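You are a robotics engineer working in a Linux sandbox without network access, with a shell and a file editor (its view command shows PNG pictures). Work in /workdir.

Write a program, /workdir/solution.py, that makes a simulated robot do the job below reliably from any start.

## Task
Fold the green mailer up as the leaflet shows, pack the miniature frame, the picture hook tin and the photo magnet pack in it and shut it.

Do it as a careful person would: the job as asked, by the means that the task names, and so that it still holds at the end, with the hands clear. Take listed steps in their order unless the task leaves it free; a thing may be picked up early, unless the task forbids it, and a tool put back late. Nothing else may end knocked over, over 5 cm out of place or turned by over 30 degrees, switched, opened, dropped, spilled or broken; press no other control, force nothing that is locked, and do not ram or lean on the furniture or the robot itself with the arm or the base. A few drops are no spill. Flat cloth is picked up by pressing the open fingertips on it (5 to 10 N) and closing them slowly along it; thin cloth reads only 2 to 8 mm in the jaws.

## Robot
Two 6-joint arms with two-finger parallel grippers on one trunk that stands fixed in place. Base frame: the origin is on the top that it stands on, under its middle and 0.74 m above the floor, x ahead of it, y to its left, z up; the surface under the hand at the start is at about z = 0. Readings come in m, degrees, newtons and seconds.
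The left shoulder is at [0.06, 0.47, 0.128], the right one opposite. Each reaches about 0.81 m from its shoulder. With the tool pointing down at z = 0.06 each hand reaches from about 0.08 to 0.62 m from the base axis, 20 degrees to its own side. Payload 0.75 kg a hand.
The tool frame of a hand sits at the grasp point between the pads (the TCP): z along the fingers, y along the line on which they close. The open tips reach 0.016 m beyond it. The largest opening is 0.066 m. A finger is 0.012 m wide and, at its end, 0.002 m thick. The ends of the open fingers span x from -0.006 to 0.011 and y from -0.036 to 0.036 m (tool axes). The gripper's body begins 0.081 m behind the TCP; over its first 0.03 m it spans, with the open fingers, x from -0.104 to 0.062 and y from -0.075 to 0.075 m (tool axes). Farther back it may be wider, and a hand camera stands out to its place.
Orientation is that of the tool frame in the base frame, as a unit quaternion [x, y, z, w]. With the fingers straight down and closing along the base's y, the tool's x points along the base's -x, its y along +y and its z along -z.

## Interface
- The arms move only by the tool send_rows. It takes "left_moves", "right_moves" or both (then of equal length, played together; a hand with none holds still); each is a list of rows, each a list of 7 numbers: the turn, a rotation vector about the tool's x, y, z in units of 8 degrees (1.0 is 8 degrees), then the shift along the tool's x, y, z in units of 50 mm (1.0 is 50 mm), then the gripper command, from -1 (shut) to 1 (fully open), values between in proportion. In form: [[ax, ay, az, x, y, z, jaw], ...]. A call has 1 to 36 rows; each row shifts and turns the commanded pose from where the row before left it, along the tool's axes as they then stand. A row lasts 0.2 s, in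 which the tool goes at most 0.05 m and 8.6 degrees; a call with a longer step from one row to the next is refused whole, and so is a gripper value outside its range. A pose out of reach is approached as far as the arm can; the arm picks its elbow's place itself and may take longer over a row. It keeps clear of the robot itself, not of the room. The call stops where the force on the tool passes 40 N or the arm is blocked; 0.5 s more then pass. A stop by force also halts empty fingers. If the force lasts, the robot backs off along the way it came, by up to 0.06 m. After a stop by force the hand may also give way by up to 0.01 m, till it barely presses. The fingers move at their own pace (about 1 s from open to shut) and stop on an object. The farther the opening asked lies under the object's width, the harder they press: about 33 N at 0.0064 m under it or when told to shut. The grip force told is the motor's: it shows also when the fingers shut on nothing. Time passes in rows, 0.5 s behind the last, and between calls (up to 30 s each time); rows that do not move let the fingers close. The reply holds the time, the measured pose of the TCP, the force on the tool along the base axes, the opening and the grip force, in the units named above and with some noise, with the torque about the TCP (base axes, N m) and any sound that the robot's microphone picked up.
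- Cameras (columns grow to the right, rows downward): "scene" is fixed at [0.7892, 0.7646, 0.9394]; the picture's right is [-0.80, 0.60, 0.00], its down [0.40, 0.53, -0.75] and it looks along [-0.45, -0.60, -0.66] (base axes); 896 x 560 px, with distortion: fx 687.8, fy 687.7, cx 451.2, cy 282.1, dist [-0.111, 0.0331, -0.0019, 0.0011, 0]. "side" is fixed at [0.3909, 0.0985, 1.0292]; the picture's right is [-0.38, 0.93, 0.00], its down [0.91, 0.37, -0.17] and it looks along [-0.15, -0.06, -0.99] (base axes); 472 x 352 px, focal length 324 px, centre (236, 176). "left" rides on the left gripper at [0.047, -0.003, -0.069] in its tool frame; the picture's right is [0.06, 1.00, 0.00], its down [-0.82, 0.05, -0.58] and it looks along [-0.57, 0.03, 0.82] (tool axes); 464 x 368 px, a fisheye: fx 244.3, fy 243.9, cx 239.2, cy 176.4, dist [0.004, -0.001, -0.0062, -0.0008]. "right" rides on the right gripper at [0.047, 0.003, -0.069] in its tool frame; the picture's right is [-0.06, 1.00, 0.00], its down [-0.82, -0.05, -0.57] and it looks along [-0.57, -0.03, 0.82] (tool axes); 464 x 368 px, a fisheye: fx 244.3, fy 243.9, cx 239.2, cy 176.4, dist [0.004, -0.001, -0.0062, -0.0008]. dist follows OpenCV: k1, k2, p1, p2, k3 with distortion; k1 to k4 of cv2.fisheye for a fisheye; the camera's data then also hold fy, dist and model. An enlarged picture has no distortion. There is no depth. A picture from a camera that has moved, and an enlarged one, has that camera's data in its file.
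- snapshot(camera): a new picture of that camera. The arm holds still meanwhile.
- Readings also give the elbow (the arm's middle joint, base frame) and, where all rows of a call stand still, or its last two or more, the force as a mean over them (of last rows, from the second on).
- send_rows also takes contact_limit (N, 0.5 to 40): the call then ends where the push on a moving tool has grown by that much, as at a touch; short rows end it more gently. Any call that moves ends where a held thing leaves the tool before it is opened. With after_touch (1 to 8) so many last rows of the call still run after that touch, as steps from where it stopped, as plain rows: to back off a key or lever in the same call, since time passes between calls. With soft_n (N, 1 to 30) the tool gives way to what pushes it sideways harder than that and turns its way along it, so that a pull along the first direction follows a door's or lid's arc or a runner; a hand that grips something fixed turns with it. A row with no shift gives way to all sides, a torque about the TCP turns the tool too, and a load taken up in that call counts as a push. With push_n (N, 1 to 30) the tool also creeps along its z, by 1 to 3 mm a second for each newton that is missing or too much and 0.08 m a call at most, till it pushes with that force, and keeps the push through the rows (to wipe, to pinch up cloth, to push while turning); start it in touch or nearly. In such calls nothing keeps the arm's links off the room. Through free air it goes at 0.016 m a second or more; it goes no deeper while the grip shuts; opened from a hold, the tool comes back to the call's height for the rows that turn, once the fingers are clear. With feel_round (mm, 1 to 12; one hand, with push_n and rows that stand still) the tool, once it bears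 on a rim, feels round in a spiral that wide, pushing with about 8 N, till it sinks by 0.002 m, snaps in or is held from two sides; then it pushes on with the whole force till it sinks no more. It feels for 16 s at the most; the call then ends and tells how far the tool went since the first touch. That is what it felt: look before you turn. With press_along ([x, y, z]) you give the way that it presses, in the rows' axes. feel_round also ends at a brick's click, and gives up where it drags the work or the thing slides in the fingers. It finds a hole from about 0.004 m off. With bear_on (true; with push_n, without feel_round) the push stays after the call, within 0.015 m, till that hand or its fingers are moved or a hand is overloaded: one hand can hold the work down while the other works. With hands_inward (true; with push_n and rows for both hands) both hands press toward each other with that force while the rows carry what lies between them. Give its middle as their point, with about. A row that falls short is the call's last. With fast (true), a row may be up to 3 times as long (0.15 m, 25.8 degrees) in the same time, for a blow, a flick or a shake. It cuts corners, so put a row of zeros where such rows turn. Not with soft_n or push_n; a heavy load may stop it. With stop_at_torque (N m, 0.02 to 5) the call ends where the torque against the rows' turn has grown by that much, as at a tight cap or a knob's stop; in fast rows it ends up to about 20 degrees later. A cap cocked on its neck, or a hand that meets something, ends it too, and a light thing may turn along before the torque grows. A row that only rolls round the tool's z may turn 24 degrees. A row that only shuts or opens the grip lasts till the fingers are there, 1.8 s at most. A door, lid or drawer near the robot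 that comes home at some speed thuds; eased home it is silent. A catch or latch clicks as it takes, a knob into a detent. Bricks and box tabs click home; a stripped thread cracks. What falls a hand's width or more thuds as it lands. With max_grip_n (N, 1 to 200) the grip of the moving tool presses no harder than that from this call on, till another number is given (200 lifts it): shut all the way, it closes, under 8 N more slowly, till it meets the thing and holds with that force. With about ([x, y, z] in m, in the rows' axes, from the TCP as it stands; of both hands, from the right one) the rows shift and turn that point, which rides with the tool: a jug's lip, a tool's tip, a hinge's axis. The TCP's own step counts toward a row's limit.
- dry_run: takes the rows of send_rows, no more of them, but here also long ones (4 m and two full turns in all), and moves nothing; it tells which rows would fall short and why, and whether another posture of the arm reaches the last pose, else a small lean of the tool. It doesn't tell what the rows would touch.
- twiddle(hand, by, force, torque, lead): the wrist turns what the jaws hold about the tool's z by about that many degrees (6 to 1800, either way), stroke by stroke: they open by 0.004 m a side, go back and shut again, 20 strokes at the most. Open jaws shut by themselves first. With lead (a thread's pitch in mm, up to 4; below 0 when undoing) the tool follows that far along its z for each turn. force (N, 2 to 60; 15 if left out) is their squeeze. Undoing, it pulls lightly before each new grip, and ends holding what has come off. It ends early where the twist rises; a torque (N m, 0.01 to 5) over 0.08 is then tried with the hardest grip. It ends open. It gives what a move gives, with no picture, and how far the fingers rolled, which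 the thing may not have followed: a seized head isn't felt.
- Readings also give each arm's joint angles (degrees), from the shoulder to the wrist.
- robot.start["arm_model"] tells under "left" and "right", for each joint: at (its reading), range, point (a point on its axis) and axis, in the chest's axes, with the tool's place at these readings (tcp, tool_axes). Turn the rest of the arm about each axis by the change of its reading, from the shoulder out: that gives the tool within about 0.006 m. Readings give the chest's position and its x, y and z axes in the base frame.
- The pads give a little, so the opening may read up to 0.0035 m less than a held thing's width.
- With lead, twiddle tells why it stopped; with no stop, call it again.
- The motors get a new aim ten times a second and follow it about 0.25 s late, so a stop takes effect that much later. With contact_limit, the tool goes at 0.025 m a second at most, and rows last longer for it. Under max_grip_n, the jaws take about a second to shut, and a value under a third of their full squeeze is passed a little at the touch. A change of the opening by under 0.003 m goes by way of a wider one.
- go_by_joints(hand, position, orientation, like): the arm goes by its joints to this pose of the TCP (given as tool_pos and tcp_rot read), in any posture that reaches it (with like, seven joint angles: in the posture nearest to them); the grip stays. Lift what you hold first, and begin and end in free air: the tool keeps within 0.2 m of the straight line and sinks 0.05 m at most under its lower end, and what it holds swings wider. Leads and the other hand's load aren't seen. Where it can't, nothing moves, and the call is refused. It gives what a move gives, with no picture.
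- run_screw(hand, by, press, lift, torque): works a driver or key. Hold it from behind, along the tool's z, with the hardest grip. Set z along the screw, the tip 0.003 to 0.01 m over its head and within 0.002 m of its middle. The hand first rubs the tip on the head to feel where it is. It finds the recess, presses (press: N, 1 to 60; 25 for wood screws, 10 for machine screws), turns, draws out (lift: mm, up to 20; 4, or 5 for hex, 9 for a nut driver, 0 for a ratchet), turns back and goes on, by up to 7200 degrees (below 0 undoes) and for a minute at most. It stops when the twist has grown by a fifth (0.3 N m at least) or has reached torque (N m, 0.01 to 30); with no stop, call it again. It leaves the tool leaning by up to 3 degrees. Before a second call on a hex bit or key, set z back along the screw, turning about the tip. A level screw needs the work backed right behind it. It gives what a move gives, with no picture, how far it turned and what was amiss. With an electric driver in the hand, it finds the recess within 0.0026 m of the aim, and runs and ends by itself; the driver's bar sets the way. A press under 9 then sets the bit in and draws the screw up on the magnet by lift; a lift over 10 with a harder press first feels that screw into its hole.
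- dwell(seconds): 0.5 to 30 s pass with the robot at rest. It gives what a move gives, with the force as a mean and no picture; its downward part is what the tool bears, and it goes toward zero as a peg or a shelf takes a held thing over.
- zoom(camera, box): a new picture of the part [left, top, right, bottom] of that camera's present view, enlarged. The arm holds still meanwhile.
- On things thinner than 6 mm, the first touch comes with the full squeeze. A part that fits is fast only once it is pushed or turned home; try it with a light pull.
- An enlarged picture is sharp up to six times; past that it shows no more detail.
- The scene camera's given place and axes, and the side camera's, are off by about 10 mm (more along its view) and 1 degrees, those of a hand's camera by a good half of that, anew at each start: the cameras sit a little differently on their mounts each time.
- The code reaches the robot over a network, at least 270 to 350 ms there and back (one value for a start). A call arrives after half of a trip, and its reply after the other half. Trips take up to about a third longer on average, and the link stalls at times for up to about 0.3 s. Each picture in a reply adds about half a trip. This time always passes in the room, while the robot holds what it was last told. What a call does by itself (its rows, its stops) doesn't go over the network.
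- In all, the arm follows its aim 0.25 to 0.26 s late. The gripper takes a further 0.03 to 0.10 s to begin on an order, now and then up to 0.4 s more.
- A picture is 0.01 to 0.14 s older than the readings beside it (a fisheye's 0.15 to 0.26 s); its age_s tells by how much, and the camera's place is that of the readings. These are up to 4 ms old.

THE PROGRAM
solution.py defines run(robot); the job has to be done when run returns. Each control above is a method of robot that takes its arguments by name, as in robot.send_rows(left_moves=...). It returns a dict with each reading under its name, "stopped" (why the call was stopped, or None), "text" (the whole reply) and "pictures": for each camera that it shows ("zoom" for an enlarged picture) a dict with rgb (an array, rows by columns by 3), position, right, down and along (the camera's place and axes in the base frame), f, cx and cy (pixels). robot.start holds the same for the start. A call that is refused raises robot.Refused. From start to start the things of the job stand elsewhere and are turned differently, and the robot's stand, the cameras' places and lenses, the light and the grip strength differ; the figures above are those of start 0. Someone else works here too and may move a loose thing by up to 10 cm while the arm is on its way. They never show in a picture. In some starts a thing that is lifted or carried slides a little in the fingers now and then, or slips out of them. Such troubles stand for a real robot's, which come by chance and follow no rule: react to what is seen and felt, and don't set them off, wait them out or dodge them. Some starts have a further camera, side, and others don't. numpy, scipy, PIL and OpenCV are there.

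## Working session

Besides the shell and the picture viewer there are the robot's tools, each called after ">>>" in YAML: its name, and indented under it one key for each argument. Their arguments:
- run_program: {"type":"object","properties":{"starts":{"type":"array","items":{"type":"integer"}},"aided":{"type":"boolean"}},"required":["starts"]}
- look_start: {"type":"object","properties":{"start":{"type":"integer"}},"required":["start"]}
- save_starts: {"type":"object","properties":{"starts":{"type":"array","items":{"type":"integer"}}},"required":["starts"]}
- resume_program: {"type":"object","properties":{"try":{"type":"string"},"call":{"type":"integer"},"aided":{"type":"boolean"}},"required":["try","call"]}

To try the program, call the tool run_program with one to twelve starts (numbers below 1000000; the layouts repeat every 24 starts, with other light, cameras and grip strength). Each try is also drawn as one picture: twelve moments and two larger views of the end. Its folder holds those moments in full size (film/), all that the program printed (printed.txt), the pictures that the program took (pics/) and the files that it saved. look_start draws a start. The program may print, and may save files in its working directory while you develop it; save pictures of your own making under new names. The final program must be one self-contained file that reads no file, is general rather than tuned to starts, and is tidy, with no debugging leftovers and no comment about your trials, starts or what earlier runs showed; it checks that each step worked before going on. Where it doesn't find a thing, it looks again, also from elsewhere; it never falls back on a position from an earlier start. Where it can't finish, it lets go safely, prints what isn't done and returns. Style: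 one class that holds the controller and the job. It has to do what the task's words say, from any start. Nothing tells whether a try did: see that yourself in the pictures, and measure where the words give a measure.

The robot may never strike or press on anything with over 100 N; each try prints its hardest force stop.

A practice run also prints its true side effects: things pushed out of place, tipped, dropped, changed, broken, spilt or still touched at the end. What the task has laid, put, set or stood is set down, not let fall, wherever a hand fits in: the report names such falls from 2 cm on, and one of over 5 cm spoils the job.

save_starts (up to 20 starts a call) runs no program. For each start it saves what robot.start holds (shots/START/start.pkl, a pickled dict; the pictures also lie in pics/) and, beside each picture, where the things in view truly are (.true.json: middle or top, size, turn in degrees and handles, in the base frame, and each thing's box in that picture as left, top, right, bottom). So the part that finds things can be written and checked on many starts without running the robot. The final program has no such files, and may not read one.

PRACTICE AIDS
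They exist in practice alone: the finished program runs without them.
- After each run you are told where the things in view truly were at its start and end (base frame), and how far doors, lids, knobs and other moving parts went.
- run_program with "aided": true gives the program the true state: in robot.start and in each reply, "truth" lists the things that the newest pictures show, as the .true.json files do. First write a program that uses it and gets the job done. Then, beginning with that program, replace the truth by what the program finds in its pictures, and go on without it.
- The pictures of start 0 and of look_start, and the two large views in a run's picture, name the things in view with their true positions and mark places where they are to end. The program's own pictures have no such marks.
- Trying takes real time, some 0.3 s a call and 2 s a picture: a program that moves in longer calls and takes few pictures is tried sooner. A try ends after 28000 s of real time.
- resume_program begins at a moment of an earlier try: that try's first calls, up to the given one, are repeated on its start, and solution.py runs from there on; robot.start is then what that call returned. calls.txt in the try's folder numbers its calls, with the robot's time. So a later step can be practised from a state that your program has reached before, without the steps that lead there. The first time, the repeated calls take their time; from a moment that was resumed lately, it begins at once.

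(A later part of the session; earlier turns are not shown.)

```bash
cd /workdir && wc -l dev/src/*.py && cat dev/src/a_head.py
```

```text
  307 dev/src/a_head.py
  370 dev/src/b_see.py
  215 dev/src/c_move.py
  738 dev/src/d_job.py
    4 dev/src/e_run.py
 1634 total
"""Folds the green mailer up, packs three things in it and shuts it.

Lengths are in mm, angles in degrees, forces in N. The mailer's own frame lies under the middle of its base, with
X toward the front wall, Y toward the left arm and Z up. A jointed model of the card is fitted to the pictures:
it gives the mailer's place and the angle of each crease, and the flat blank serves to calibrate arms and cameras.
"""
from collections import namedtuple
from contextlib import suppress

import cv2
import numpy as np
from scipy.spatial.transform import Rotation

Pose = namedtuple('Pose', 'tip axes jaw force', defaults=(0, np.zeros(3)))
Camera = namedtuple('Camera', 'place axes twists')
Fit = namedtuple('Fit', 'state hits misses stray')

HANDS = ('left', 'right')
SIDE = {'left': 1, 'right': -1}
HAND_AT = {1: 'left', -1: 'right'}
SUFFIX = {1: '+', -1: '-'}
UP = np.array([0., 0., 1.])

UPPER_ARM, FOREARM, HAND_LENGTH, TIP = 305.9, 300., 215., 15.
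JOINT_LOW = np.array([-175, -104, 14, -175, -105, -175])
JOINT_HIGH = np.array([175, 70, 178, 175, 126, 175])
JOINT_STIFFNESS = np.array([43, 265, 227, 10, 37, 10.4]) * 1000     # N mm per radian
OPEN = 66

# Length, width and colour of the things to pack, in their order.
THINGS = {'miniature frame': (72, 54, 'white'), 'picture hook tin': (52, 52, 'red'),
          'photo magnet pack': (74, 50, 'blue')}
THING_HEIGHT = 16
THING_TOP = 21

# Fingertip x, y, z and tool tilt, azimuth and roll from which the left hand looks at the blank to calibrate.
TOUR = ((310, 60, 190, 5, 0, 0), (260, 70, 110, 60, 150, -90), (260, 120, 80, 30, 180, 180), (230, -10, 70, 30, 120, 30),
        (320, 30, 70, 15, 30, 90), (330, 140, 90, 60, 30, -30), (300, 30, 80, 60, 30, -120), (350, 40, 90, 60, 60, -150),
        (250, 30, 70, 45, 150, -60))
# Places and azimuths from which the left hand looks for a thing that the scene camera does not show.
LOOKOUTS = ((260, 330, 230, -35), (140, 240, 230, -70), (330, 430, 230, -10))


def unit(vector):
    vector = np.asarray(vector, float)
    return vector / (np.linalg.norm(vector, axis=-1, keepdims=True) + 1e-9)


def sin(angle):
    return np.sin(np.radians(angle))


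def cos(angle):
    return np.cos(np.radians(angle))


def bearing(vector):
    return np.degrees(np.arctan2(vector[1], vector[0]))


def wrap(angle, period=360):
    return (angle + period / 2) % period - period / 2


def rx(angle):
    return np.array([[1, 0, 0], [0, cos(angle), -sin(angle)], [0, sin(angle), cos(angle)]])


def ry(angle):
    return np.array([[cos(angle), 0, sin(angle)], [0, 1, 0], [-sin(angle), 0, cos(angle)]])


def rz(angle):
    return np.array([[cos(angle), -sin(angle), 0], [sin(angle), cos(angle), 0], [0, 0, 1]])


def rotation(vector):
    return Rotation.from_rotvec(vector, degrees=True).as_matrix()


def turn_between(start, end):
    return Rotation.from_matrix(start.T @ end).as_rotvec(degrees=True)


def tool(tilt, toward, roll=0):
    """Tool axes with the wrist leaning toward an azimuth; at roll 0 the jaws close in the plane of the lean."""
    return rz(toward) @ ry(tilt) @ np.array([[0, 1, 0], [1, 0, 0], [0, 0, -1.]]) @ rz(roll)


def arc(outward, radius, angle):
    """The point of a flap at a radius from its hinge, when it is lifted by an angle."""
    return radius * (cos(angle) * np.asarray(outward, float) + sin(angle) * UP)


def sweep(make, table, step=10):
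    """Poses made from the rows of a table, filled in so that its first column changes by a step at most."""
    table = np.array(table, float)
    poses = [make(*table[0])]
    for start, end in zip(table, table[1:]):
        count = max(1, int(np.ceil(abs(end[0] - start[0]) / step)))
        poses += [make(*row) for row in np.linspace(start, end, count + 1)[1:]]
    return poses


def block(*ranges):
    return np.array(np.meshgrid(*ranges), float).reshape(3, -1).T


# The rail, the motor and the bracket of a hand, from its fingertips.
HAND_BODY = (block((-30, 30), (-78, 78), (-114, -65)), block((-35, 35), (-35, 35), (-215, -110)),
             block((-120, -30), (-27, 27), (-158, -110)))
OPEN_FINGERS = block((-15, 15), (-42, 42), (-65, 0))


def forward(hand, joints):
    """Fingertip point, tool axes, and a point and the axis of each joint."""
    side = SIDE[hand]
    shoulder = np.array([60, 470 * side, 128.])
    swung = rz(-side * joints[0])
    elbow = shoulder + UPPER_ARM * swung @ ry(joints[1] + 11.3)[:, 2]
    forearm = swung @ ry(joints[1] + joints[2])
    wrist = elbow + FOREARM * forearm[:, 2]
    rolled = forearm @ rz(-side * joints[3])
    axes = rolled @ ry(joints[4]) @ rz(-side * joints[5])
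    points = np.array([shoulder, shoulder, elbow, wrist, wrist, wrist])
    lines = np.array([-side * UP, swung[:, 1], swung[:, 1], -side * forearm[:, 2], rolled[:, 1], -side * axes[:, 2]])
    return wrist + HAND_LENGTH * axes[:, 2], axes, points, lines


def flip_wrist(joints):
    return wrap(joints * [1, 1, 1, 1, -1, 1] + [0, 0, 0, 180, 0, 180])


def inverse(hand, tip, axes, near=None):
    """Joint angles for a fingertip pose, on the wrist branch nearest to some given ones."""
    side = SIDE[hand]
    wrist = tip - HAND_LENGTH * axes[:, 2] - [60, 470 * side, 128]
    out, span = np.hypot(*wrist[:2]), np.linalg.norm(wrist)
    bend = np.degrees(np.arccos(min(1, (UPPER_ARM ** 2 + span ** 2 - FOREARM ** 2) / (2 * UPPER_ARM * span))))
    upper = bearing([wrist[2], out]) - bend
    fore = bearing([wrist[2] - UPPER_ARM * cos(upper), out - UPPER_ARM * sin(upper)])
    rest = (rz(bearing(wrist)) @ ry(fore)).T @ axes
    joints = np.array([-side * bearing(wrist), upper - 11.3, fore - upper + 11.3, -side * bearing(rest[:, 2]),
                       np.degrees(np.arccos(np.clip(rest[2, 2], -1, 1))), -side * bearing([-rest[2, 0], rest[2, 1]])])
    if near is None:
        return joints
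    return min((near + wrap(choice - near) for choice in (joints, flip_wrist(joints))),
               key=lambda choice: abs(choice - near).sum())


def lag(joints, way):
    """How far the soft joints rest from their aim, by weight and by friction against the way they last moved."""
    load = 6.3 * sin(joints[1] + 11.3) + 3.8 * sin(joints[1] + joints[2])
    friction = np.array([0.12, 0.247 + 0.079 * load, 0.47, 0.29, 0.22, 0.22])
    return np.array([0.07, 0.153 * load - 0.265, 0.08, -0.88, 0.11, 0.34]) - way * friction


def draw_blank():
    """Each panel of the flat blank: its parent, a point of its crease, the way it extends, and its outline."""
    def both(half):
        return half + [(x, -y) for x, y in half[::-1]]

    panels = {
        'base': (None, (0, 0), (1, 0), both([(-56.5, 93.2), (56.5, 93.2)])),
        'front': ('base', (56.5, 0), (1, 0), both([(56.5, 91.6), (127.5, 91.6), (127.5, 11), (121, 9), (116.5, 1)])),
        'back': ('base', (-56.5, 0), (-1, 0), both([(-56.5, 91.6), (-127.3, 91.6)])),
        'lid': ('back', (-127.3, 0), (-1, 0), both([(-127.3, 83), (-236, 83)])),
        'tuck': ('lid', (-236, 0), (-1, 0),
                 both([(-236, 78), (-280, 78), (-287.5, 76.5), (-294, 72), (-298.5, 65.5), (-300, 58)]))}
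    ear = [(59, 90), (59, 140), (63, 143.8), (109, 143.8), (123, 119), (125, 90)]
    wing = [(-229, 82), (-206.3, 145.5), (-175, 145.5), (-155.6, 129), (-143, 116), (-136, 105.5), (-130.5, 92),
            (-129.5, 82)]
    inner = [(54, 171.2), (51, 242.5), (41, 242.5), (40, 245.5), (19, 245.5), (18, 242.5)]
    for side, sign in SUFFIX.items():
        for name, parent, crease, outline in (
                ('front ear', 'front', 90, ear),
                ('back ear', 'back', 90, [(-x, y) for x, y in ear]),
                ('wing', 'lid', 82, wing),
                ('outer', 'base', 93.2, [(-57.5, 93.2), (-57.5, 164.3), (57.5, 164.3), (57.5, 93.2)]),
                ('top', 'outer' + sign, 164.3, [(-56, 164.3), (-54, 171.2), (54, 171.2), (56, 164.3)]),
                ('inner', 'top' + sign, 171.2, inner + [(-x, y) for x, y in inner[::-1]])):
            panels[name + sign] = (parent, (0, side * crease), (0, side), [(x, side * y) for x, y in outline])
    return panels


BLANK = draw_blank()
PANELS = list(BLANK)
OUTLINES = [np.array(BLANK[name][3], float) for name in PANELS]
PARENTS = [PANELS.index(BLANK[name][0] or 'base') for name in PANELS]
CREASE_POINTS = np.array([(*BLANK[name][1], 1.5) for name in PANELS])
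CREASE_AXES = np.cross([(*BLANK[name][2], 0) for name in PANELS], UP)
SLOTS = [np.array([(-12, -2.5), (12, -2.5), (12, 2.5), (-12, 2.5)]) + (x, y)
         for x in (-29.5, 29.5) for y in (-87.7, 87.7)]

# The estimated state: the mailer's x, y and yaw, its creases, then the errors of each arm and camera.
CREASE = {name: 2 + index for index, name in enumerate(PANELS) if index}
CREASES = slice(3, 19)
ERRORS = {'left': slice(19, 31), 'right': slice(31, 43), 'scene': slice(43, 49)}
ERROR_SPREAD = np.array(([2.] * 6 + [6.] * 3 + [0.5] * 3) * 2 + [12.] * 3 + [1.] * 3)
STATE_SIZE = 49


def paint_blank():
    """The panels' numbers on a half-millimetre grid round the blank, with -1 where there is no card."""
    grid = np.zeros((1280, 1280), np.uint8)
    for number, outline in [*enumerate(OUTLINES, 1), *((0, slot) for slot in SLOTS)]:
        cv2.fillPoly(grid, [np.int32((outline + 319.75) * 32)], number, shift=4)
    return grid.astype(int) - 1


PANEL_GRID = paint_blank()


def panel_at(points):
    cells = np.clip((points[..., :2] + 320) * 2, 0, 1279).astype(int)
    return PANEL_GRID[cells[..., 1], cells[..., 0]]


def sample_edges():
    """Points along all edges of the panels, with their panels and the ways out of the card."""
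    rows = []
    for panel, outline, turn in [*((i, o, 1) for i, o in enumerate(OUTLINES)), *((0, slot, -1) for slot in SLOTS)]:
        turn *= np.sign(cv2.contourArea(np.float32(outline), True))
        for start, end in zip(outline, np.roll(outline, -1, 0)):
            length, along = np.linalg.norm(end - start), unit(end - start)
            count = int((length + 0.5) / 5)
            rows += [(panel, *(start + along * length * (i + 0.5) / count), 1.5, turn * along[1], -turn * along[0], 0)
                     for i in range(count)]
    rows = np.array(rows)
    return rows[:, 0].astype(int), rows[:, 1:4], rows[:, 4:]


def carried_by():
    """For each panel, which creases move it."""
    moved = np.eye(len(PANELS))
    for panel in range(1, len(PANELS)):
        moved[panel] += moved[PARENTS[panel]]
    return moved[:, 1:]


EDGE_PANELS, EDGE_POINTS, EDGE_OUTWARD = sample_edges()
EDGE_IS_CUT = panel_at(EDGE_POINTS + EDGE_OUTWARD) < 0
CARRIED_BY = carried_by()


def fold(state):
    """Axes and origins that take each panel from the flat blank to its place."""
    turns = rotation(CREASE_AXES * np.r_[0, state[CREASES]][:, None])
    axes, origins = [rz(state[2])], [np.array([*state[:2], 0])]
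    for parent, point, turn in zip(PARENTS[1:], CREASE_POINTS[1:], turns[1:]):
        origins.append(origins[parent] + axes[parent] @ (point - turn @ point))
        axes.append(axes[parent] @ turn)
    return np.array(axes), np.array(origins)


def folded(angles):
    """The same in the mailer's own frame, for given angles of creases, by the panels' names."""
    state = np.zeros(STATE_SIZE)
    state[[CREASE[name] for name in angles]] = list(angles.values())
    return dict(zip(PANELS, zip(*fold(state))))


def apply(axes, vectors):
    return np.einsum('nij,nj->ni', axes, vectors)


def turning(points, axes):
    """Twists (velocity of the origin, spin) for one degree about each of some lines."""
    return np.radians(np.c_[np.cross(points, axes), axes])


def shifting(axes):
    return np.c_[axes, np.zeros_like(axes)]


def card_distance(panels, eye, points):
    """How far the sight from an eye toward each point goes till it meets card."""
    axes, origins = panels
    start = np.einsum('pji,pj->pi', axes, eye - origins)[:, None]
    sight = unit(points - eye) @ axes
    distance = (1.5 - start[..., 2]) / (sight[..., 2] + 1e-9)
    met = panel_at(start + sight * distance[..., None]) == np.arange(len(PANELS))[:, None]
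    return np.where(met & (distance > 0), distance, np.inf).min(0)


def ramp(value, low, high):
    return np.clip((value - low) / (high - low), 0, 1)


def colours(rgb):
    """How much each pixel looks like each of the colours that matter; the robot is none of them."""
    red, green, blue = cv2.split(cv2.GaussianBlur(np.float32(rgb), (0, 0), 0.7))
    warmth, greenness = (red - blue) / (red + blue + 40), (green - red) / (green + red + 20)
    return {'card': ramp(greenness, 0.05, 0.13) * ramp(green - blue, -6, 2),
            'wood': np.maximum(ramp(warmth, 0.04, 0.09), ramp(red, 140, 170)) * ramp(-greenness, -0.04, -0.01),
            'red': ramp(-greenness, 0.2, 0.3),
            'blue': ramp(-warmth, 0.1, 0.2) * ramp(blue - green, 0, 10),
            'white': ramp(-warmth, -0.25, 0) * ramp(red, 50, 90) * ramp(-greenness, -0.1, -0.04),
            'tint': green - red,
            'light': np.log(red + green + 20)}


def sample(image, pixels):
    """An image's values at an array of pixel positions, zero outside it."""
    return cv2.remap(image, np.float32(np.clip(pixels - 0.5, -9, 9999)), None, cv2.INTER_LINEAR)
```

```bash
cd /workdir && cat dev/src/b_see.py
```

```text
class MailerPacker:
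    """The controller of the two arms, the sight, and the job."""

    def __init__(self, robot):
        self.robot = robot
        self.reading = robot.start
        self.state = np.zeros(STATE_SIZE)
        self.locked = []
        self.scene = robot.start['pictures']['scene']
        self.mounts = {}
        self.table_edge = None
        self.holder = None
        self.goal, self.sent, self.aimed, self.way = {}, {}, {}, {}
        for hand in HANDS:
            tip, axes = self.read(hand)
            picture = robot.start['pictures'][hand]
            place, sight = self.placed(picture)
            self.mounts[hand] = (axes.T @ (place - tip), axes.T @ sight)
            self.goal[hand] = Pose(tip, axes, OPEN)
            self.anchor(hand)

    # Pictures

    @staticmethod
    def placed(picture):
        return 1000 * np.array(picture['position']), np.array([picture[k] for k in ('right', 'down', 'along')]).T

    def view_of(self, name, picture):
        """A picture without distortion, sorted into colours, with what places its camera."""
        rgb, focal, centre = picture['rgb'], picture['f'], np.array([picture['cx'], picture['cy']])
        if picture.get('model'):
            lens = np.array([[focal, 0, centre[0] - 0.5], [0, picture['fy'], centre[1] - 0.5], [0, 0, 1]])
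            fisheye = picture['model'] == 'fisheye'
            size = (660, 480) if fisheye else rgb.shape[1::-1]
            centre = np.array(size) / 2
            plain = np.array([[focal, 0, centre[0] - 0.5], [0, focal, centre[1] - 0.5], [0, 0, 1]])
            make_maps = (cv2.fisheye if fisheye else cv2).initUndistortRectifyMap
            maps = make_maps(lens, np.array(picture['dist']), np.eye(3), plain, size, cv2.CV_32FC1)
            rgb = cv2.remap(rgb, *maps, cv2.INTER_CUBIC)
        view = {'name': name, 'focal': focal, 'centre': centre, 'size': np.array(rgb.shape[1::-1]), **colours(rgb)}
        view['rgb'] = rgb  #DEV
        if name in HANDS:
            view['joints'] = self.read_joints(name)
        self.mask_robot(view)
        return view

    def mask_robot(self, view):
        """The robot mirrors the table's colour here and there, so nothing counts as wood where it stands."""
        camera = self.camera(view, self.state)
        parts = [block((-50, 50), (-50, 50), (0, 80))]
        for hand in HANDS:
            tip, axes, points, _ = forward(hand, self.joints(hand))
            gap = self.opening(hand) / 2
            finger = np.vstack([block((-9, 9), (gap - 4, gap + 6), (3, 3)),
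                                block((-30, 30), (gap, gap + 30), (-65, -65))])
            parts += [part @ axes.T + tip for part in (finger, finger * [1, -1, 1], *HAND_BODY)]
            parts.append(np.vstack([point + block(*[(-28, 28)] * 3) for point in points[2:4]]))
        for part in parts:
            pixels, depths = self.project(view, camera, part)
            if depths.min() > 5:
                for colour in ('wood', 'white'):
                    cv2.fillConvexPoly(view[colour], cv2.convexHull(np.int32(pixels)), 0)

    def hand_view(self, hand):
        return self.view_of(hand, self.call('snapshot', camera=hand)['pictures'][hand])

    def scene_view(self, middle, radius):
        """The scene camera's enlarged view of a ball."""
        place, axes = self.placed(self.scene)
        offset = (middle - place) @ axes
        pixel = self.scene['f'] * offset[:2] / offset[2] + [self.scene['cx'], self.scene['cy']]
        half = self.scene['f'] * radius / offset[2] * np.array([1.3, 0.85])
        size = np.array(self.scene['rgb'].shape[1::-1])
        box = [*np.clip(pixel - half, 0, size - 40), *np.clip(pixel + half, 40, size)]
        reply = self.call('zoom', camera='scene', box=[int(edge) for edge in box])
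        return self.view_of('scene', reply['pictures']['zoom'])

    def camera(self, view, state, slack=np.zeros(6)):
        """Where a view's camera truly is, and its twists for each of its errors and for the view's own slack."""
        errors = state[ERRORS[view['name']]]
        if view['name'] in HANDS:
            tip, carrier, points, lines = forward(view['name'], view['joints'] + errors[:6])
            twists = [turning(points, lines)]
            place, axes = self.mounts[view['name']]
        else:
            tip, carrier, twists = np.zeros(3), np.eye(3), []
            place, axes = self.placed(self.scene)
        place = tip + carrier @ (place + errors[-6:-3]) + slack[:3]
        axes = rotation(slack[3:]) @ carrier @ rotation(errors[-3:]) @ axes
        for ways in (carrier.T, np.eye(3)):
            twists += [shifting(ways), turning(place, ways)]
        return Camera(place, axes, np.vstack(twists))

    @staticmethod
    def project(view, camera, points):
        """Pixels and depths of points."""
        offsets = (points - camera.place) @ camera.axes
        depths = np.maximum(offsets[..., 2], 1)
        return view['focal'] * offsets[..., :2] / depths[..., None] + view['centre'], depths

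    def overhead(self, view, camera, image, middle, half, cell, height=0):
        """An image of a view laid onto a level square: rows run along y, columns along x."""
        steps = np.arange(-half, half + cell / 2, cell)
        x, y = np.meshgrid(middle[0] + steps, middle[1] + steps)
        return sample(image, self.project(view, camera, np.dstack([x, y, np.full_like(x, height)]))[0])

    # The model of the card

    def visible_edges(self, view, camera, state):
        """The edge points where the view should show green card end: their panels, and places in the blank."""
        panels = fold(state)
        axes, origins = panels[0][EDGE_PANELS], panels[1][EDGE_PANELS]
        sight = unit(np.einsum('nji,nj->ni', axes, camera.place - origins) - EDGE_POINTS)
        flat = EDGE_POINTS + 1.5 * np.sign(sight[:, 2:]) * UP
        points, outward = apply(axes, flat) + origins, apply(axes, EDGE_OUTWARD)
        pixels, depths = self.project(view, camera, points)
        keep = np.flatnonzero((abs(pixels - view['size'] / 2) < view['size'] / 2 - 4).all(1) & (depths > 30)
                              & (abs(sight[:, 2]) > 0.15))
        points, outward, pixels, scale = points[keep], outward[keep], pixels[keep], view['focal'] / depths[keep]
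        along = self.project(view, camera, points + np.cross(axes[keep, :, 2], outward))[0] - pixels
        normals = unit(along[:, ::-1] * [1, -1])
        across = ((self.project(view, camera, points + outward)[0] - pixels) * normals).sum(1)[:, None]
        inside, outside = points - 2 * outward, points + outward * np.maximum(3, 3 / (abs(across) + 0.01))
        hidden = card_distance(panels, camera.place, inside) < np.linalg.norm(inside - camera.place, axis=1) - 4
        clear = np.isinf(card_distance(panels, camera.place, outside))
        cut_shows = EDGE_IS_CUT[keep] & (3 * scale * (sight * EDGE_OUTWARD)[keep].sum(1) > 1.5)
        spaced = keep % np.ceil(0.6 / (np.linalg.norm(along, axis=1) + 0.01)) == 0
        edges = {'panels': EDGE_PANELS[keep], 'flat': flat[keep], 'pixels': pixels, 'scale': scale, 'clear': clear,
                 'normals': normals * np.sign(across)}
        return {key: value[spaced & ~hidden & (clear | cut_shows)] for key, value in edges.items()}

    def match_edges(self, view, camera, state, reach):
        """Pair each visible edge point with the nearest place across it where green gives way to wood or cut card."""
        edges = self.visible_edges(view, camera, state)
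        if not len(edges['flat']):
            return None
        limit = np.clip(reach * edges['scale'], 3, 45)[:, None]
        steps = np.arange(-int(limit.max()) - 4, int(limit.max()) + 5)
        lines = edges['pixels'][:, None] + steps[:, None] * edges['normals'][:, None]
        card, wood, tint = (sample(view[name], lines) for name in ('card', 'wood', 'tint'))
        ends = card[:, :-6] * card[:, 1:-5] * np.max([wood[:, 4:-2], wood[:, 5:-1], wood[:, 6:]], axis=0) > 0.4
        nearness = ends * (limit + 1 - abs(steps[3:-3]))
        halfway = steps[1:] - 0.5
        drop = np.maximum(-np.diff(tint), 0) ** 2 * (abs(halfway - steps[3:-3][nearness.argmax(1), None]) < 3.5)
        offsets = (drop * halfway).sum(1) / (drop.sum(1) + 1e-6)
        found = nearness.max(1) > 0
        middle, gap = len(steps) // 2, 4
        wrong = (wood[:, middle - gap] > 0.5) | (edges['clear'] & (card[:, middle:middle + gap + 1].min(1) > 0.5))
        edges['pixels'] = edges['pixels'] + offsets[:, None] * edges['normals']
        close = found & (abs(offsets) < 1 + edges['scale'])
        return {key: value[found] for key, value in edges.items()} | {'hits': close.sum(), 'misses': wrong.sum()}

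    def linearise(self, view, camera, state, match, reach):
        """Weighted misfits of a view's matched edges, and how they change with the mailer and with the camera."""
        axes, origins = fold(state)
        points = apply(axes[match['panels']], match['flat']) + origins[match['panels']]
        pixels, depths = self.project(view, camera, points)
        normals = match['normals']
        misfits = ((pixels - match['pixels']) * normals).sum(1)
        slopes = np.c_[view['focal'] * normals, -((pixels - view['centre']) * normals).sum(1)] / depths[:, None]
        slopes = slopes @ camera.axes.T
        wrenches = np.c_[slopes, np.cross(points, slopes)]
        whole = np.vstack([shifting(np.eye(3)[:2]), turning(origins[:1], UP[None])])
        creases = turning(apply(axes, CREASE_POINTS) + origins, apply(axes, CREASE_AXES))[1:]
        change = np.c_[wrenches @ whole.T, wrenches @ creases.T * CARRIED_BY[match['panels']],
                       -wrenches @ camera.twists.T]
        noise = np.hypot(0.5, 0.4 * match['scale'])
        weights = 0.5 / noise / np.hypot(1, misfits / np.maximum(1.2 * noise, 0.3 * reach * match['scale']))
        return misfits * weights, change * weights[:, None]

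    def fit(self, views, start, prior, spread, reaches=(16, 10, 6, 3, 2), fixed=0):
        """Fit the state, followed by six numbers of slack for each view, to the views' edges.

        The first `fixed` views keep the matches that they have.
        """
        state = start.copy()
        slack_spreads = [[0.8] * 3 + [0.25] * 3 if view['name'] in HANDS else [0.2] * 3 + [0.01] * 3 for view in views]
        stiffness = (np.concatenate([spread, *slack_spreads]) + 1e-4) ** -2
        prior = np.r_[prior[:STATE_SIZE], np.zeros(6 * len(views))]
        for reach in reaches:
            for rematch in (True, False):
                normal, pull = np.diag(stiffness), stiffness * (prior - state)
                for index, view in enumerate(views):
                    slack = STATE_SIZE + 6 * index + np.arange(6)
                    camera = self.camera(view, state, state[slack])
                    if rematch and index >= fixed:
                        view['match'] = self.match_edges(view, camera, state, reach)
                    if view['match']:
                        misfits, change = self.linearise(view, camera, state, view['match'], reach)
                        columns = np.r_[:CREASES.stop, ERRORS[view['name']], slack]
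                        normal[np.ix_(columns, columns)] += change.T @ change
                        pull[columns] -= change.T @ misfits
                state += np.linalg.solve(normal, pull)
        matches = [view['match'] for view in views[fixed:] if view['match']]
        return Fit(state, sum(match['hits'] for match in matches), sum(match['misses'] for match in matches),
                   sum(self.stray(view, state) for view in views[fixed:]))

    def stray(self, view, state):
        """How many spots of a view are green where the model has no card, or wood where it has."""
        camera = self.camera(view, state)
        card, wood = (view[colour][5::10, 5::10].ravel() > 0.7 for colour in ('card', 'wood'))
        pixels = np.dstack(np.meshgrid(*(np.arange(5, size, 10) + 0.5 for size in view['size']))).reshape(-1, 2)
        sights = np.c_[(pixels - view['centre']) / view['focal'], np.ones(len(pixels))] @ camera.axes.T
        covered = np.isfinite(card_distance(fold(state), camera.place, camera.place + sights))
        return (card & ~covered).sum() + (wood & covered).sum()

    def search(self, view, state, distance, turns):
        """The x, y and yaw, within a distance and some turns of the state's, where the card best covers the green."""
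        camera, cell, half = self.camera(view, state), 4, 340
        evidence = self.overhead(view, camera, view['card'] - view['wood'], state, half + distance, cell)
        steps = np.arange(-distance, distance + 1, cell)
        far = np.hypot(*np.meshgrid(steps, steps))
        best = (-np.inf, None)
        for turn in turns:
            trial = state.copy()
            trial[2] += turn
            shadow = np.zeros((2 * half // cell + 1,) * 2, np.float32)
            for outline, axes, origin in zip(OUTLINES, *fold(trial)):
                sights = np.c_[outline, np.full(len(outline), 1.5)] @ axes.T + origin - camera.place
                points = camera.place[:2] + sights[:, :2] * camera.place[2] / -sights[:, 2:] - state[:2]
                cv2.fillPoly(shadow, [np.int32((points + half) / cell * 16)], 1, shift=4)
            scores = cv2.matchTemplate(evidence, shadow, cv2.TM_CCORR) - 0.3 * far - 0.3 * abs(turn)
            _, score, _, (column, row) = cv2.minMaxLoc(scores)
            if score > best[0]:
                best = (score, trial[:3] + [steps[column], steps[row], 0])
        return best[1]

    @staticmethod
    def merit(fit):
        return fit.hits - fit.misses - fit.stray

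    @staticmethod
    def sound(fit):
        return fit.hits >= 30 and fit.misses < 0.25 * fit.hits

    def track(self, views, guesses):
        """The best fit of the mailer to some views, tried from each of the guessed angles of its creases."""
        spread = np.zeros(STATE_SIZE)
        spread[:3] = 15, 15, 5
        spread[CREASES] = 3 * (abs(self.state[CREASES]) > 0.01)
        spread[self.locked] = 0
        start = np.r_[self.state, np.zeros(6 * len(views))]

        def improve(best, changes, margin=2):
            state = (start if best is None else best.state).copy()
            state[list(changes)] = list(changes.values())
            free = spread.copy()
            free[[index for index in changes if index >= CREASES.start]] = 12
            fit = self.fit(views, state, state, free)
            return fit if best is None or self.merit(fit) > self.merit(best) + margin else best

        def column(rank):
            return {CREASE[name]: angles[min(rank, len(angles) - 1)] for name, angles in guesses.items()}

        spread[list(column(0))] = 12
        best = improve(None, column(0))
        if views[0]['name'] == 'scene' and best.misses > 0.1 * best.hits:
            best = improve(best, dict(enumerate(self.search(views[0], best.state, 140, np.arange(-30, 31, 5)))))
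        for rank in range(1, max(map(len, guesses.values()), default=0)):
            best = improve(best, column(rank))
        for name, angles in guesses.items():
            for angle in angles if len(guesses) > 1 else ():
                if abs(angle - best.state[CREASE[name]]) > 10:
                    best = improve(best, {CREASE[name]: angle})
        for index in CREASE.values():
            for change in (-15, 15, -40, 40):
                if best.misses > 0.2 * best.hits and index not in self.locked:
                    best = improve(best, {index: best.state[index] + change}, 12)
        return best

    def look(self, guesses=None):
        """Find the mailer's place and creases anew; `guesses` lists likely angles of the creases that have moved."""
        spread_out = self.angle('back') < 45
        views = [self.scene_view(self.to_base((-70, 0, 0) if spread_out else (0, 0, 60)), 330)]
        for hand in HANDS:
            view = {'name': hand, 'joints': self.read_joints(hand), 'focal': 240, 'centre': np.array([320, 220]),
                    'size': np.array([640, 440])}
            in_sight = self.visible_edges(view, self.camera(view, self.state), self.state)['flat']
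            if len(in_sight) > 25 and not (self.holder and self.holder[0] == hand):
                views.append(self.hand_view(hand))
        best = self.track(views, guesses or {})
        if best.hits < 30 or best.misses > 0.5 * best.hits:
            raise RuntimeError('the mailer was lost from sight')
        self.state[:CREASES.stop] = best.state[:CREASES.stop]

    def angle(self, crease):
        return self.state[CREASE[crease]]

    def expect(self, angles, for_good=False):
        creases = [CREASE[name] for name in angles]
        self.state[creases] = list(angles.values())
        self.locked += creases * for_good

    def clearance(self, pose):
        """How near the open hand comes to the mailer in a pose."""
        axes, origins = fold(self.state)
        points = (apply(axes[EDGE_PANELS], EDGE_POINTS) + origins[EDGE_PANELS] - pose.tip) @ pose.axes
        return min(np.linalg.norm(points - np.clip(points, part.min(0), part.max(0)), axis=1).min()
                   for part in (*HAND_BODY, OPEN_FINGERS))

    # Calibration, the table and the things

    def calibrate(self, views, state, fixed, reaches=(30, 20, 12, 7, 4, 2)):
        """Fit the flat blank's place and the errors of the arms and cameras to all views of it."""
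        spread = np.r_[50, 50, 10, np.zeros(len(CREASE)), ERROR_SPREAD]
        prior = np.r_[state[:3], np.zeros(STATE_SIZE - 3)]
        return self.fit(views, state, prior, spread, reaches, fixed)

    def add_view(self, views, state, view):
        """Take one more view of the flat blank into the calibration, if it fits; returns the new state."""
        start = np.r_[state, np.zeros(6)]
        best = self.calibrate(views + [view], start, len(views))
        if best.misses > 0.05 * best.hits or not self.sound(best):
            match = view['match']
            seen = self.search(view, start, 120, np.arange(-12, 13, 3))
            place, turn = self.camera(view, start).place, start[2] - seen[2]
            start[-6:] = *(rz(turn) @ (place - [*seen[:2], 0]) + [*start[:2], 0] - place), 0, 0, turn
            other = self.calibrate(views + [view], start, len(views))
            best, view['match'] = (other, view['match']) if self.merit(other) > self.merit(best) else (best, match)
        if not self.sound(best):
            return state
        views.append(view)
        return best.state

    def find_table_edge(self, views):
        """The x of the table's front edge: the step from light to dark that lies in the same place in all views."""
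        steps, total = np.arange(-400, 401, 2), 0
        for view in views:
            camera = self.camera(view, self.state)
            light, wood = (self.overhead(view, camera, view[name], (400, 0), 400, 2) for name in ('light', 'wood'))
            usable = (wood[:, :-4] > 0.9) & (light[:, 4:] > 3.5)
            drop = np.clip(light[:, :-4] - light[:, 4:], -0.25, 0.25) * usable
            total = total + drop.sum(0)
        places = 400 + steps[2:-2]
        return float(places[np.argmax(total * (abs(places - 400) < 130))])

    def find_thing(self, view, name, middle, distance, cell, top=THING_TOP):
        """The place and yaw of a thing near a point, or None: its rim has to stand out on all four sides."""
        length, width, colour = THINGS[name]
        camera, half = self.camera(view, self.state), 60
        foreign = sum(view[other] for other in ('red', 'blue') if other != colour)
        own, foreign = (self.overhead(view, camera, image, middle, half + distance, cell, top)
                        for image in (view[colour], foreign))
        corners = np.array([(1, 1), (1, -1), (-1, -1), (-1, 1)])
        if length == width:
            corners = np.c_[cos(np.arange(0, 360, 15)), sin(np.arange(0, 360, 15))]
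        foot = (camera.place[:2] - middle[:2]) * THING_HEIGHT / camera.place[2]
        bearings = bearing(np.meshgrid(*[np.arange(-half, half + 1, cell)] * 2))
        on_table = middle[0] + np.arange(-distance, distance + 1, cell) < self.table_edge + 10

        def shape(yaw, grown, with_sides=True):
            face = corners * [length / 2 + grown, width / 2 + grown] @ rz(yaw)[:2, :2].T
            hull = cv2.convexHull(np.int32((np.vstack([face, face + foot * with_sides]) + half) / cell * 16))
            return cv2.fillConvexPoly(np.zeros(bearings.shape, np.float32), hull, 1, shift=4)

        def mean(image, part):
            return cv2.matchTemplate(image, part / part.sum(), cv2.TM_CCORR)

        best = (0.42, None)
        for yaw in np.arange(0, 180, 2 * cell) if length > width else [0]:
            body = shape(yaw, -cell / 2)
            rim, around = body - shape(yaw, -6, False), shape(yaw, 8) - body
            sides = [abs(wrap(bearings - yaw - way)) < 45 for way in (0, 90, 180, 270)]
            contrasts = [mean(own, rim * side) - mean(own, around * side) for side in sides]
            scores = np.minimum(2.5 * np.min(contrasts, axis=0), np.mean(contrasts, axis=0)) - 2 * mean(foreign, body)
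            _, score, _, spot = cv2.minMaxLoc(scores * on_table)
            if score > best[0]:
                best = (score, np.r_[middle[:2] + np.array(spot) * cell - distance, yaw])
        self.score = best[0]  #DEV
        return best[1]
```

```bash
cd /workdir && cat dev/src/c_move.py
```

```text
    # The mailer's frame

    def to_base(self, point, box=None):
        box = self.state if box is None else box
        return rz(box[2]) @ point + [box[0], box[1], 0]

    def to_mailer(self, point):
        return rz(-self.state[2]) @ (point - [self.state[0], self.state[1], 0])

    def pose(self, point, axes, jaw=0, finger=0, force=(0, 0, 0), box=None):
        """A pose given in the mailer's frame; with `finger` 1 or -1, that fingertip is the one at the point."""
        turn = rz((self.state if box is None else box)[2])
        axes = turn @ axes
        return Pose(self.to_base(point, box) - axes[:, 1] * finger * jaw / 2, axes, jaw, turn @ force)

    def shifted(self, hand, shift, jaw=None):
        """The hand's present goal, shifted in the mailer's frame and without force."""
        goal = self.goal[hand]
        return Pose(goal.tip + rz(self.state[2]) @ shift, goal.axes, goal.jaw if jaw is None else jaw)

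    # The arms

    def call(self, control, **arguments):
        try:
            reply = getattr(self.robot, control)(**arguments)
        except self.robot.Refused as refusal:
            raise RuntimeError(f'a move was refused ({refusal})') from refusal
        if 'time' in reply:
            self.reading = reply
        return reply

    def read(self, hand):
        axes = Rotation.from_quat(self.reading[hand + '_tcp_rot']).as_matrix()
        return 1000 * np.array(self.reading[hand + '_tool_pos']) + TIP * axes[:, 2], axes

    def read_joints(self, hand):
        return inverse(hand, *self.read(hand), near=np.delete(self.reading[hand + '_joint angles'], 2))

    def offsets(self, hand):
        return self.state[ERRORS[hand]][:6]

    def joints(self, hand):
        return self.read_joints(hand) + self.offsets(hand)

    def here(self, hand):
        """Where the hand truly is."""
        return Pose(*forward(hand, self.joints(hand))[:2], self.goal[hand].jaw)

    def opening(self, hand):
        return 1000 * self.reading[hand + '_gripper_width']

    def settle(self, hand):
        """Work out, from where a free hand has come to rest, the command that holds it there."""
        self.sent[hand] = forward(hand, self.read_joints(hand) - lag(self.joints(hand), self.way[hand]))[:2]

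    def anchor(self, hand):
        """Take the hand's present place as its goal, as after a stop."""
        self.goal[hand], self.aimed[hand], self.way[hand] = self.here(hand), self.joints(hand), np.zeros(6)
        self.settle(hand)

    def check_reach(self, hand, path):
        joints = self.aimed[hand]
        for pose in path:
            joints = inverse(hand, pose.tip, pose.axes, joints)
            if (joints < JOINT_LOW).any() or (joints > JOINT_HIGH).any():
                raise RuntimeError(f'the {hand} arm cannot reach a pose')

    def command_for(self, hand, pose, steady):
        """The command that brings the soft arm to a pose and makes it exert the pose's force."""
        joints = inverse(hand, pose.tip, pose.axes, self.aimed[hand])
        if not steady:
            self.way[hand] = np.clip(self.way[hand] + (joints - self.aimed[hand]) / 0.08, -1, 1)
        self.aimed[hand] = joints
        _, _, points, lines = forward(hand, joints)
        wind_up = np.degrees((lines * np.cross(pose.tip - points, pose.force)).sum(1) / JOINT_STIFFNESS)
        return forward(hand, joints - self.offsets(hand) - lag(joints, self.way[hand]) + wind_up)[:2]

    def rows_to(self, commands, jaws):
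        """The same number of rows for each hand, from the last commands to new ones."""
        steps = {}
        for hand, (tip, axes) in commands.items():
            old_tip, old_axes = self.sent[hand]
            steps[hand] = (tip - old_tip - TIP * (axes - old_axes)[:, 2], turn_between(old_axes, axes))
        count = 1 + int(max(max(np.linalg.norm(shift) / 49.5, np.linalg.norm(turn) / 8.48)
                            for shift, turn in steps.values()))
        rows = {}
        for hand, (shift, turn) in steps.items():
            stages = [self.sent[hand][1] @ rotation(turn * i / count) for i in range(count)]
            rows[hand] = [np.r_[turn / 8 / count, axes.T @ shift / 50 / count, 2 * jaws[hand] / OPEN - 1].tolist()
                          for axes in stages]
            self.sent[hand] = commands[hand]
        return rows

    def move(self, paths, speed=180, spin=36, hold=0, steady=False):
        """Take hands through lists of poses, in step. A holding hand leans against the other hand's force.

        `steady` leaves the allowance for joint friction as it is, which keeps a fingertip on the table.
        """
        paths = {hand: path if isinstance(path, list) else [path] for hand, path in paths.items()}
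        for hand, path in paths.items():
            self.check_reach(hand, path)
        if self.holder and self.holder[0] in paths:
            self.holder = None
        holding = self.holder and self.holder[0]
        if holding:
            held = self.holder[1]
            paths[holding] = [held._replace(force=held.force - 0.6 * pose.force * [1, 1, 0])
                              for pose in paths[HAND_AT[-SIDE[holding]]]]
        rows = {hand: [] for hand in paths}
        for index in range(max(map(len, paths.values()))):
            legs = {hand: (self.goal[hand], path[min(index, len(path) - 1)]) for hand, path in paths.items()}
            turns = {hand: turn_between(start.axes, end.axes) for hand, (start, end) in legs.items()}
            seconds = max(max(np.linalg.norm(end.tip - start.tip) / speed, np.linalg.norm(turns[hand]) / spin)
                          for hand, (start, end) in legs.items())
            for part in np.linspace(0, 1, max(1, int(np.ceil(seconds / 0.2 - 1e-6))) + 1)[1:]:
                commands = {}
                for hand, (start, end) in legs.items():
                    between = Pose(start.tip + part * (end.tip - start.tip), start.axes @ rotation(part * turns[hand]),
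                                   end.jaw, start.force + part * (end.force - start.force))
                    commands[hand] = self.command_for(hand, between, steady or hand == holding)
                for hand, more in self.rows_to(commands, {hand: end.jaw for hand, (_, end) in legs.items()}).items():
                    rows[hand] += more
            self.goal.update({hand: end for hand, (_, end) in legs.items()})
        return self.play({hand: some + [[0.] * 6 + some[-1][6:]] * hold for hand, some in rows.items()})

    def play(self, rows):
        """Send rows. Returns why they stopped, if they did, and all that the robot told."""
        told = ''
        for first in range(0, max(map(len, rows.values())), 36):
            reply = self.call('send_rows', **{hand + '_moves': some[first:first + 36] for hand, some in rows.items()})
            told += reply['text']
            if reply['stopped'] or 'out of reach' in reply['text']:
                for hand in HANDS:
                    self.anchor(hand)
                return reply['stopped'] or 'out of reach', told
        return '', told

    def insist(self, hand, path, **options):
        """A move that goes on where card slipping out of the jaws has stopped it."""
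        heard = ''
        for _ in range(3):
            stopped, told = self.move({hand: path}, **options)
            heard += told
            if 'held thing' not in stopped:
                break
            path = path[-1:]
        return heard

    def fly(self, paths, **options):
        """A move that ends in free air."""
        if not self.move(paths, **options)[0]:
            for hand in paths:
                self.settle(hand)

    def go(self, goals):
        """A long move in free air: the fingertips go straight while the wrists turn as their joints would."""
        paths = {}
        for hand, goal in goals.items():
            start, end = self.aimed[hand], inverse(hand, goal.tip, goal.axes)
            if start[4] < 0:
                end = flip_wrist(end)
            parts = np.linspace(0, 1, int(abs(end - start).max() / 25) + 2)[1:]
            tip = self.goal[hand].tip
            paths[hand] = [Pose(tip + part * (goal.tip - tip), forward(hand, start + part * (end - start))[1], goal.jaw)
                           for part in parts]
        self.fly(paths, speed=220, spin=42)

    def swing_wrist(self, hand, pose, flipped):
        """Go by the joints to a pose, with the wrist bent the usual or the other way."""
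        joints = inverse(hand, pose.tip, pose.axes)
        if flipped:
            joints = flip_wrist(joints)
        tip, axes = forward(hand, joints - self.offsets(hand))[:2]
        target = {'position': ((tip - TIP * axes[:, 2]) / 1000).tolist(), 'like': np.insert(joints, 2, 0).tolist(),
                  'orientation': Rotation.from_matrix(axes).as_quat().tolist()}
        for _ in range(3):
            with suppress(RuntimeError):
                self.call('go_by_joints', hand=hand, **target)
                self.anchor(hand)
                return
            self.fly({hand: self.shifted(hand, (0, 35 * SIDE[hand], 20))})
        raise RuntimeError(f'the {hand} wrist found no way round')

    def land(self, poses, force):
        """Lower fingertips till they press on what lies under them."""
        self.move({hand: pose._replace(force=-force * UP) for hand, pose in poses.items()}, speed=40, hold=1)
        for hand in poses:
            goal = self.goal[hand]
            self.goal[hand] = goal._replace(tip=np.r_[goal.tip[:2], self.here(hand).tip[2]])

    def hold_on(self, hand, force):
        """From now on the hand holds the mailer down where it is."""
        self.holder = (hand, self.goal[hand]._replace(force=-force * UP))

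    def press_down(self, hand, spot, axes, force=10, over=50):
        """Hold the mailer down with a fingertip."""
        self.fly({hand: self.pose((*spot, over), axes)})
        self.move({hand: self.pose((*spot, 14), axes)})
        self.land({hand: self.pose((*spot, 5), axes)}, 7)
        self.hold_on(hand, force)

    def rise(self, hand, height):
        first = self.shifted(hand, 25 * UP)
        self.fly({hand: [first, first._replace(tip=np.r_[first.tip[:2], height])]})

    def park(self, *hands):
        """Take hands out of the way and out of the scene camera's sight of the mailer."""
        poses = {hand: Pose(np.array([265, 450 * SIDE[hand], 220]), tool(0, 90), OPEN) for hand in hands}
        poses = {hand: pose for hand, pose in poses.items() if np.linalg.norm(pose.tip - self.goal[hand].tip) > 15}
        for hand, pose in poses.items():
            if self.aimed[hand][4] < 0:
                self.swing_wrist(hand, pose._replace(tip=pose.tip - (0, 60 * SIDE[hand], 0)), False)
        if poses:
            self.go(poses)
```

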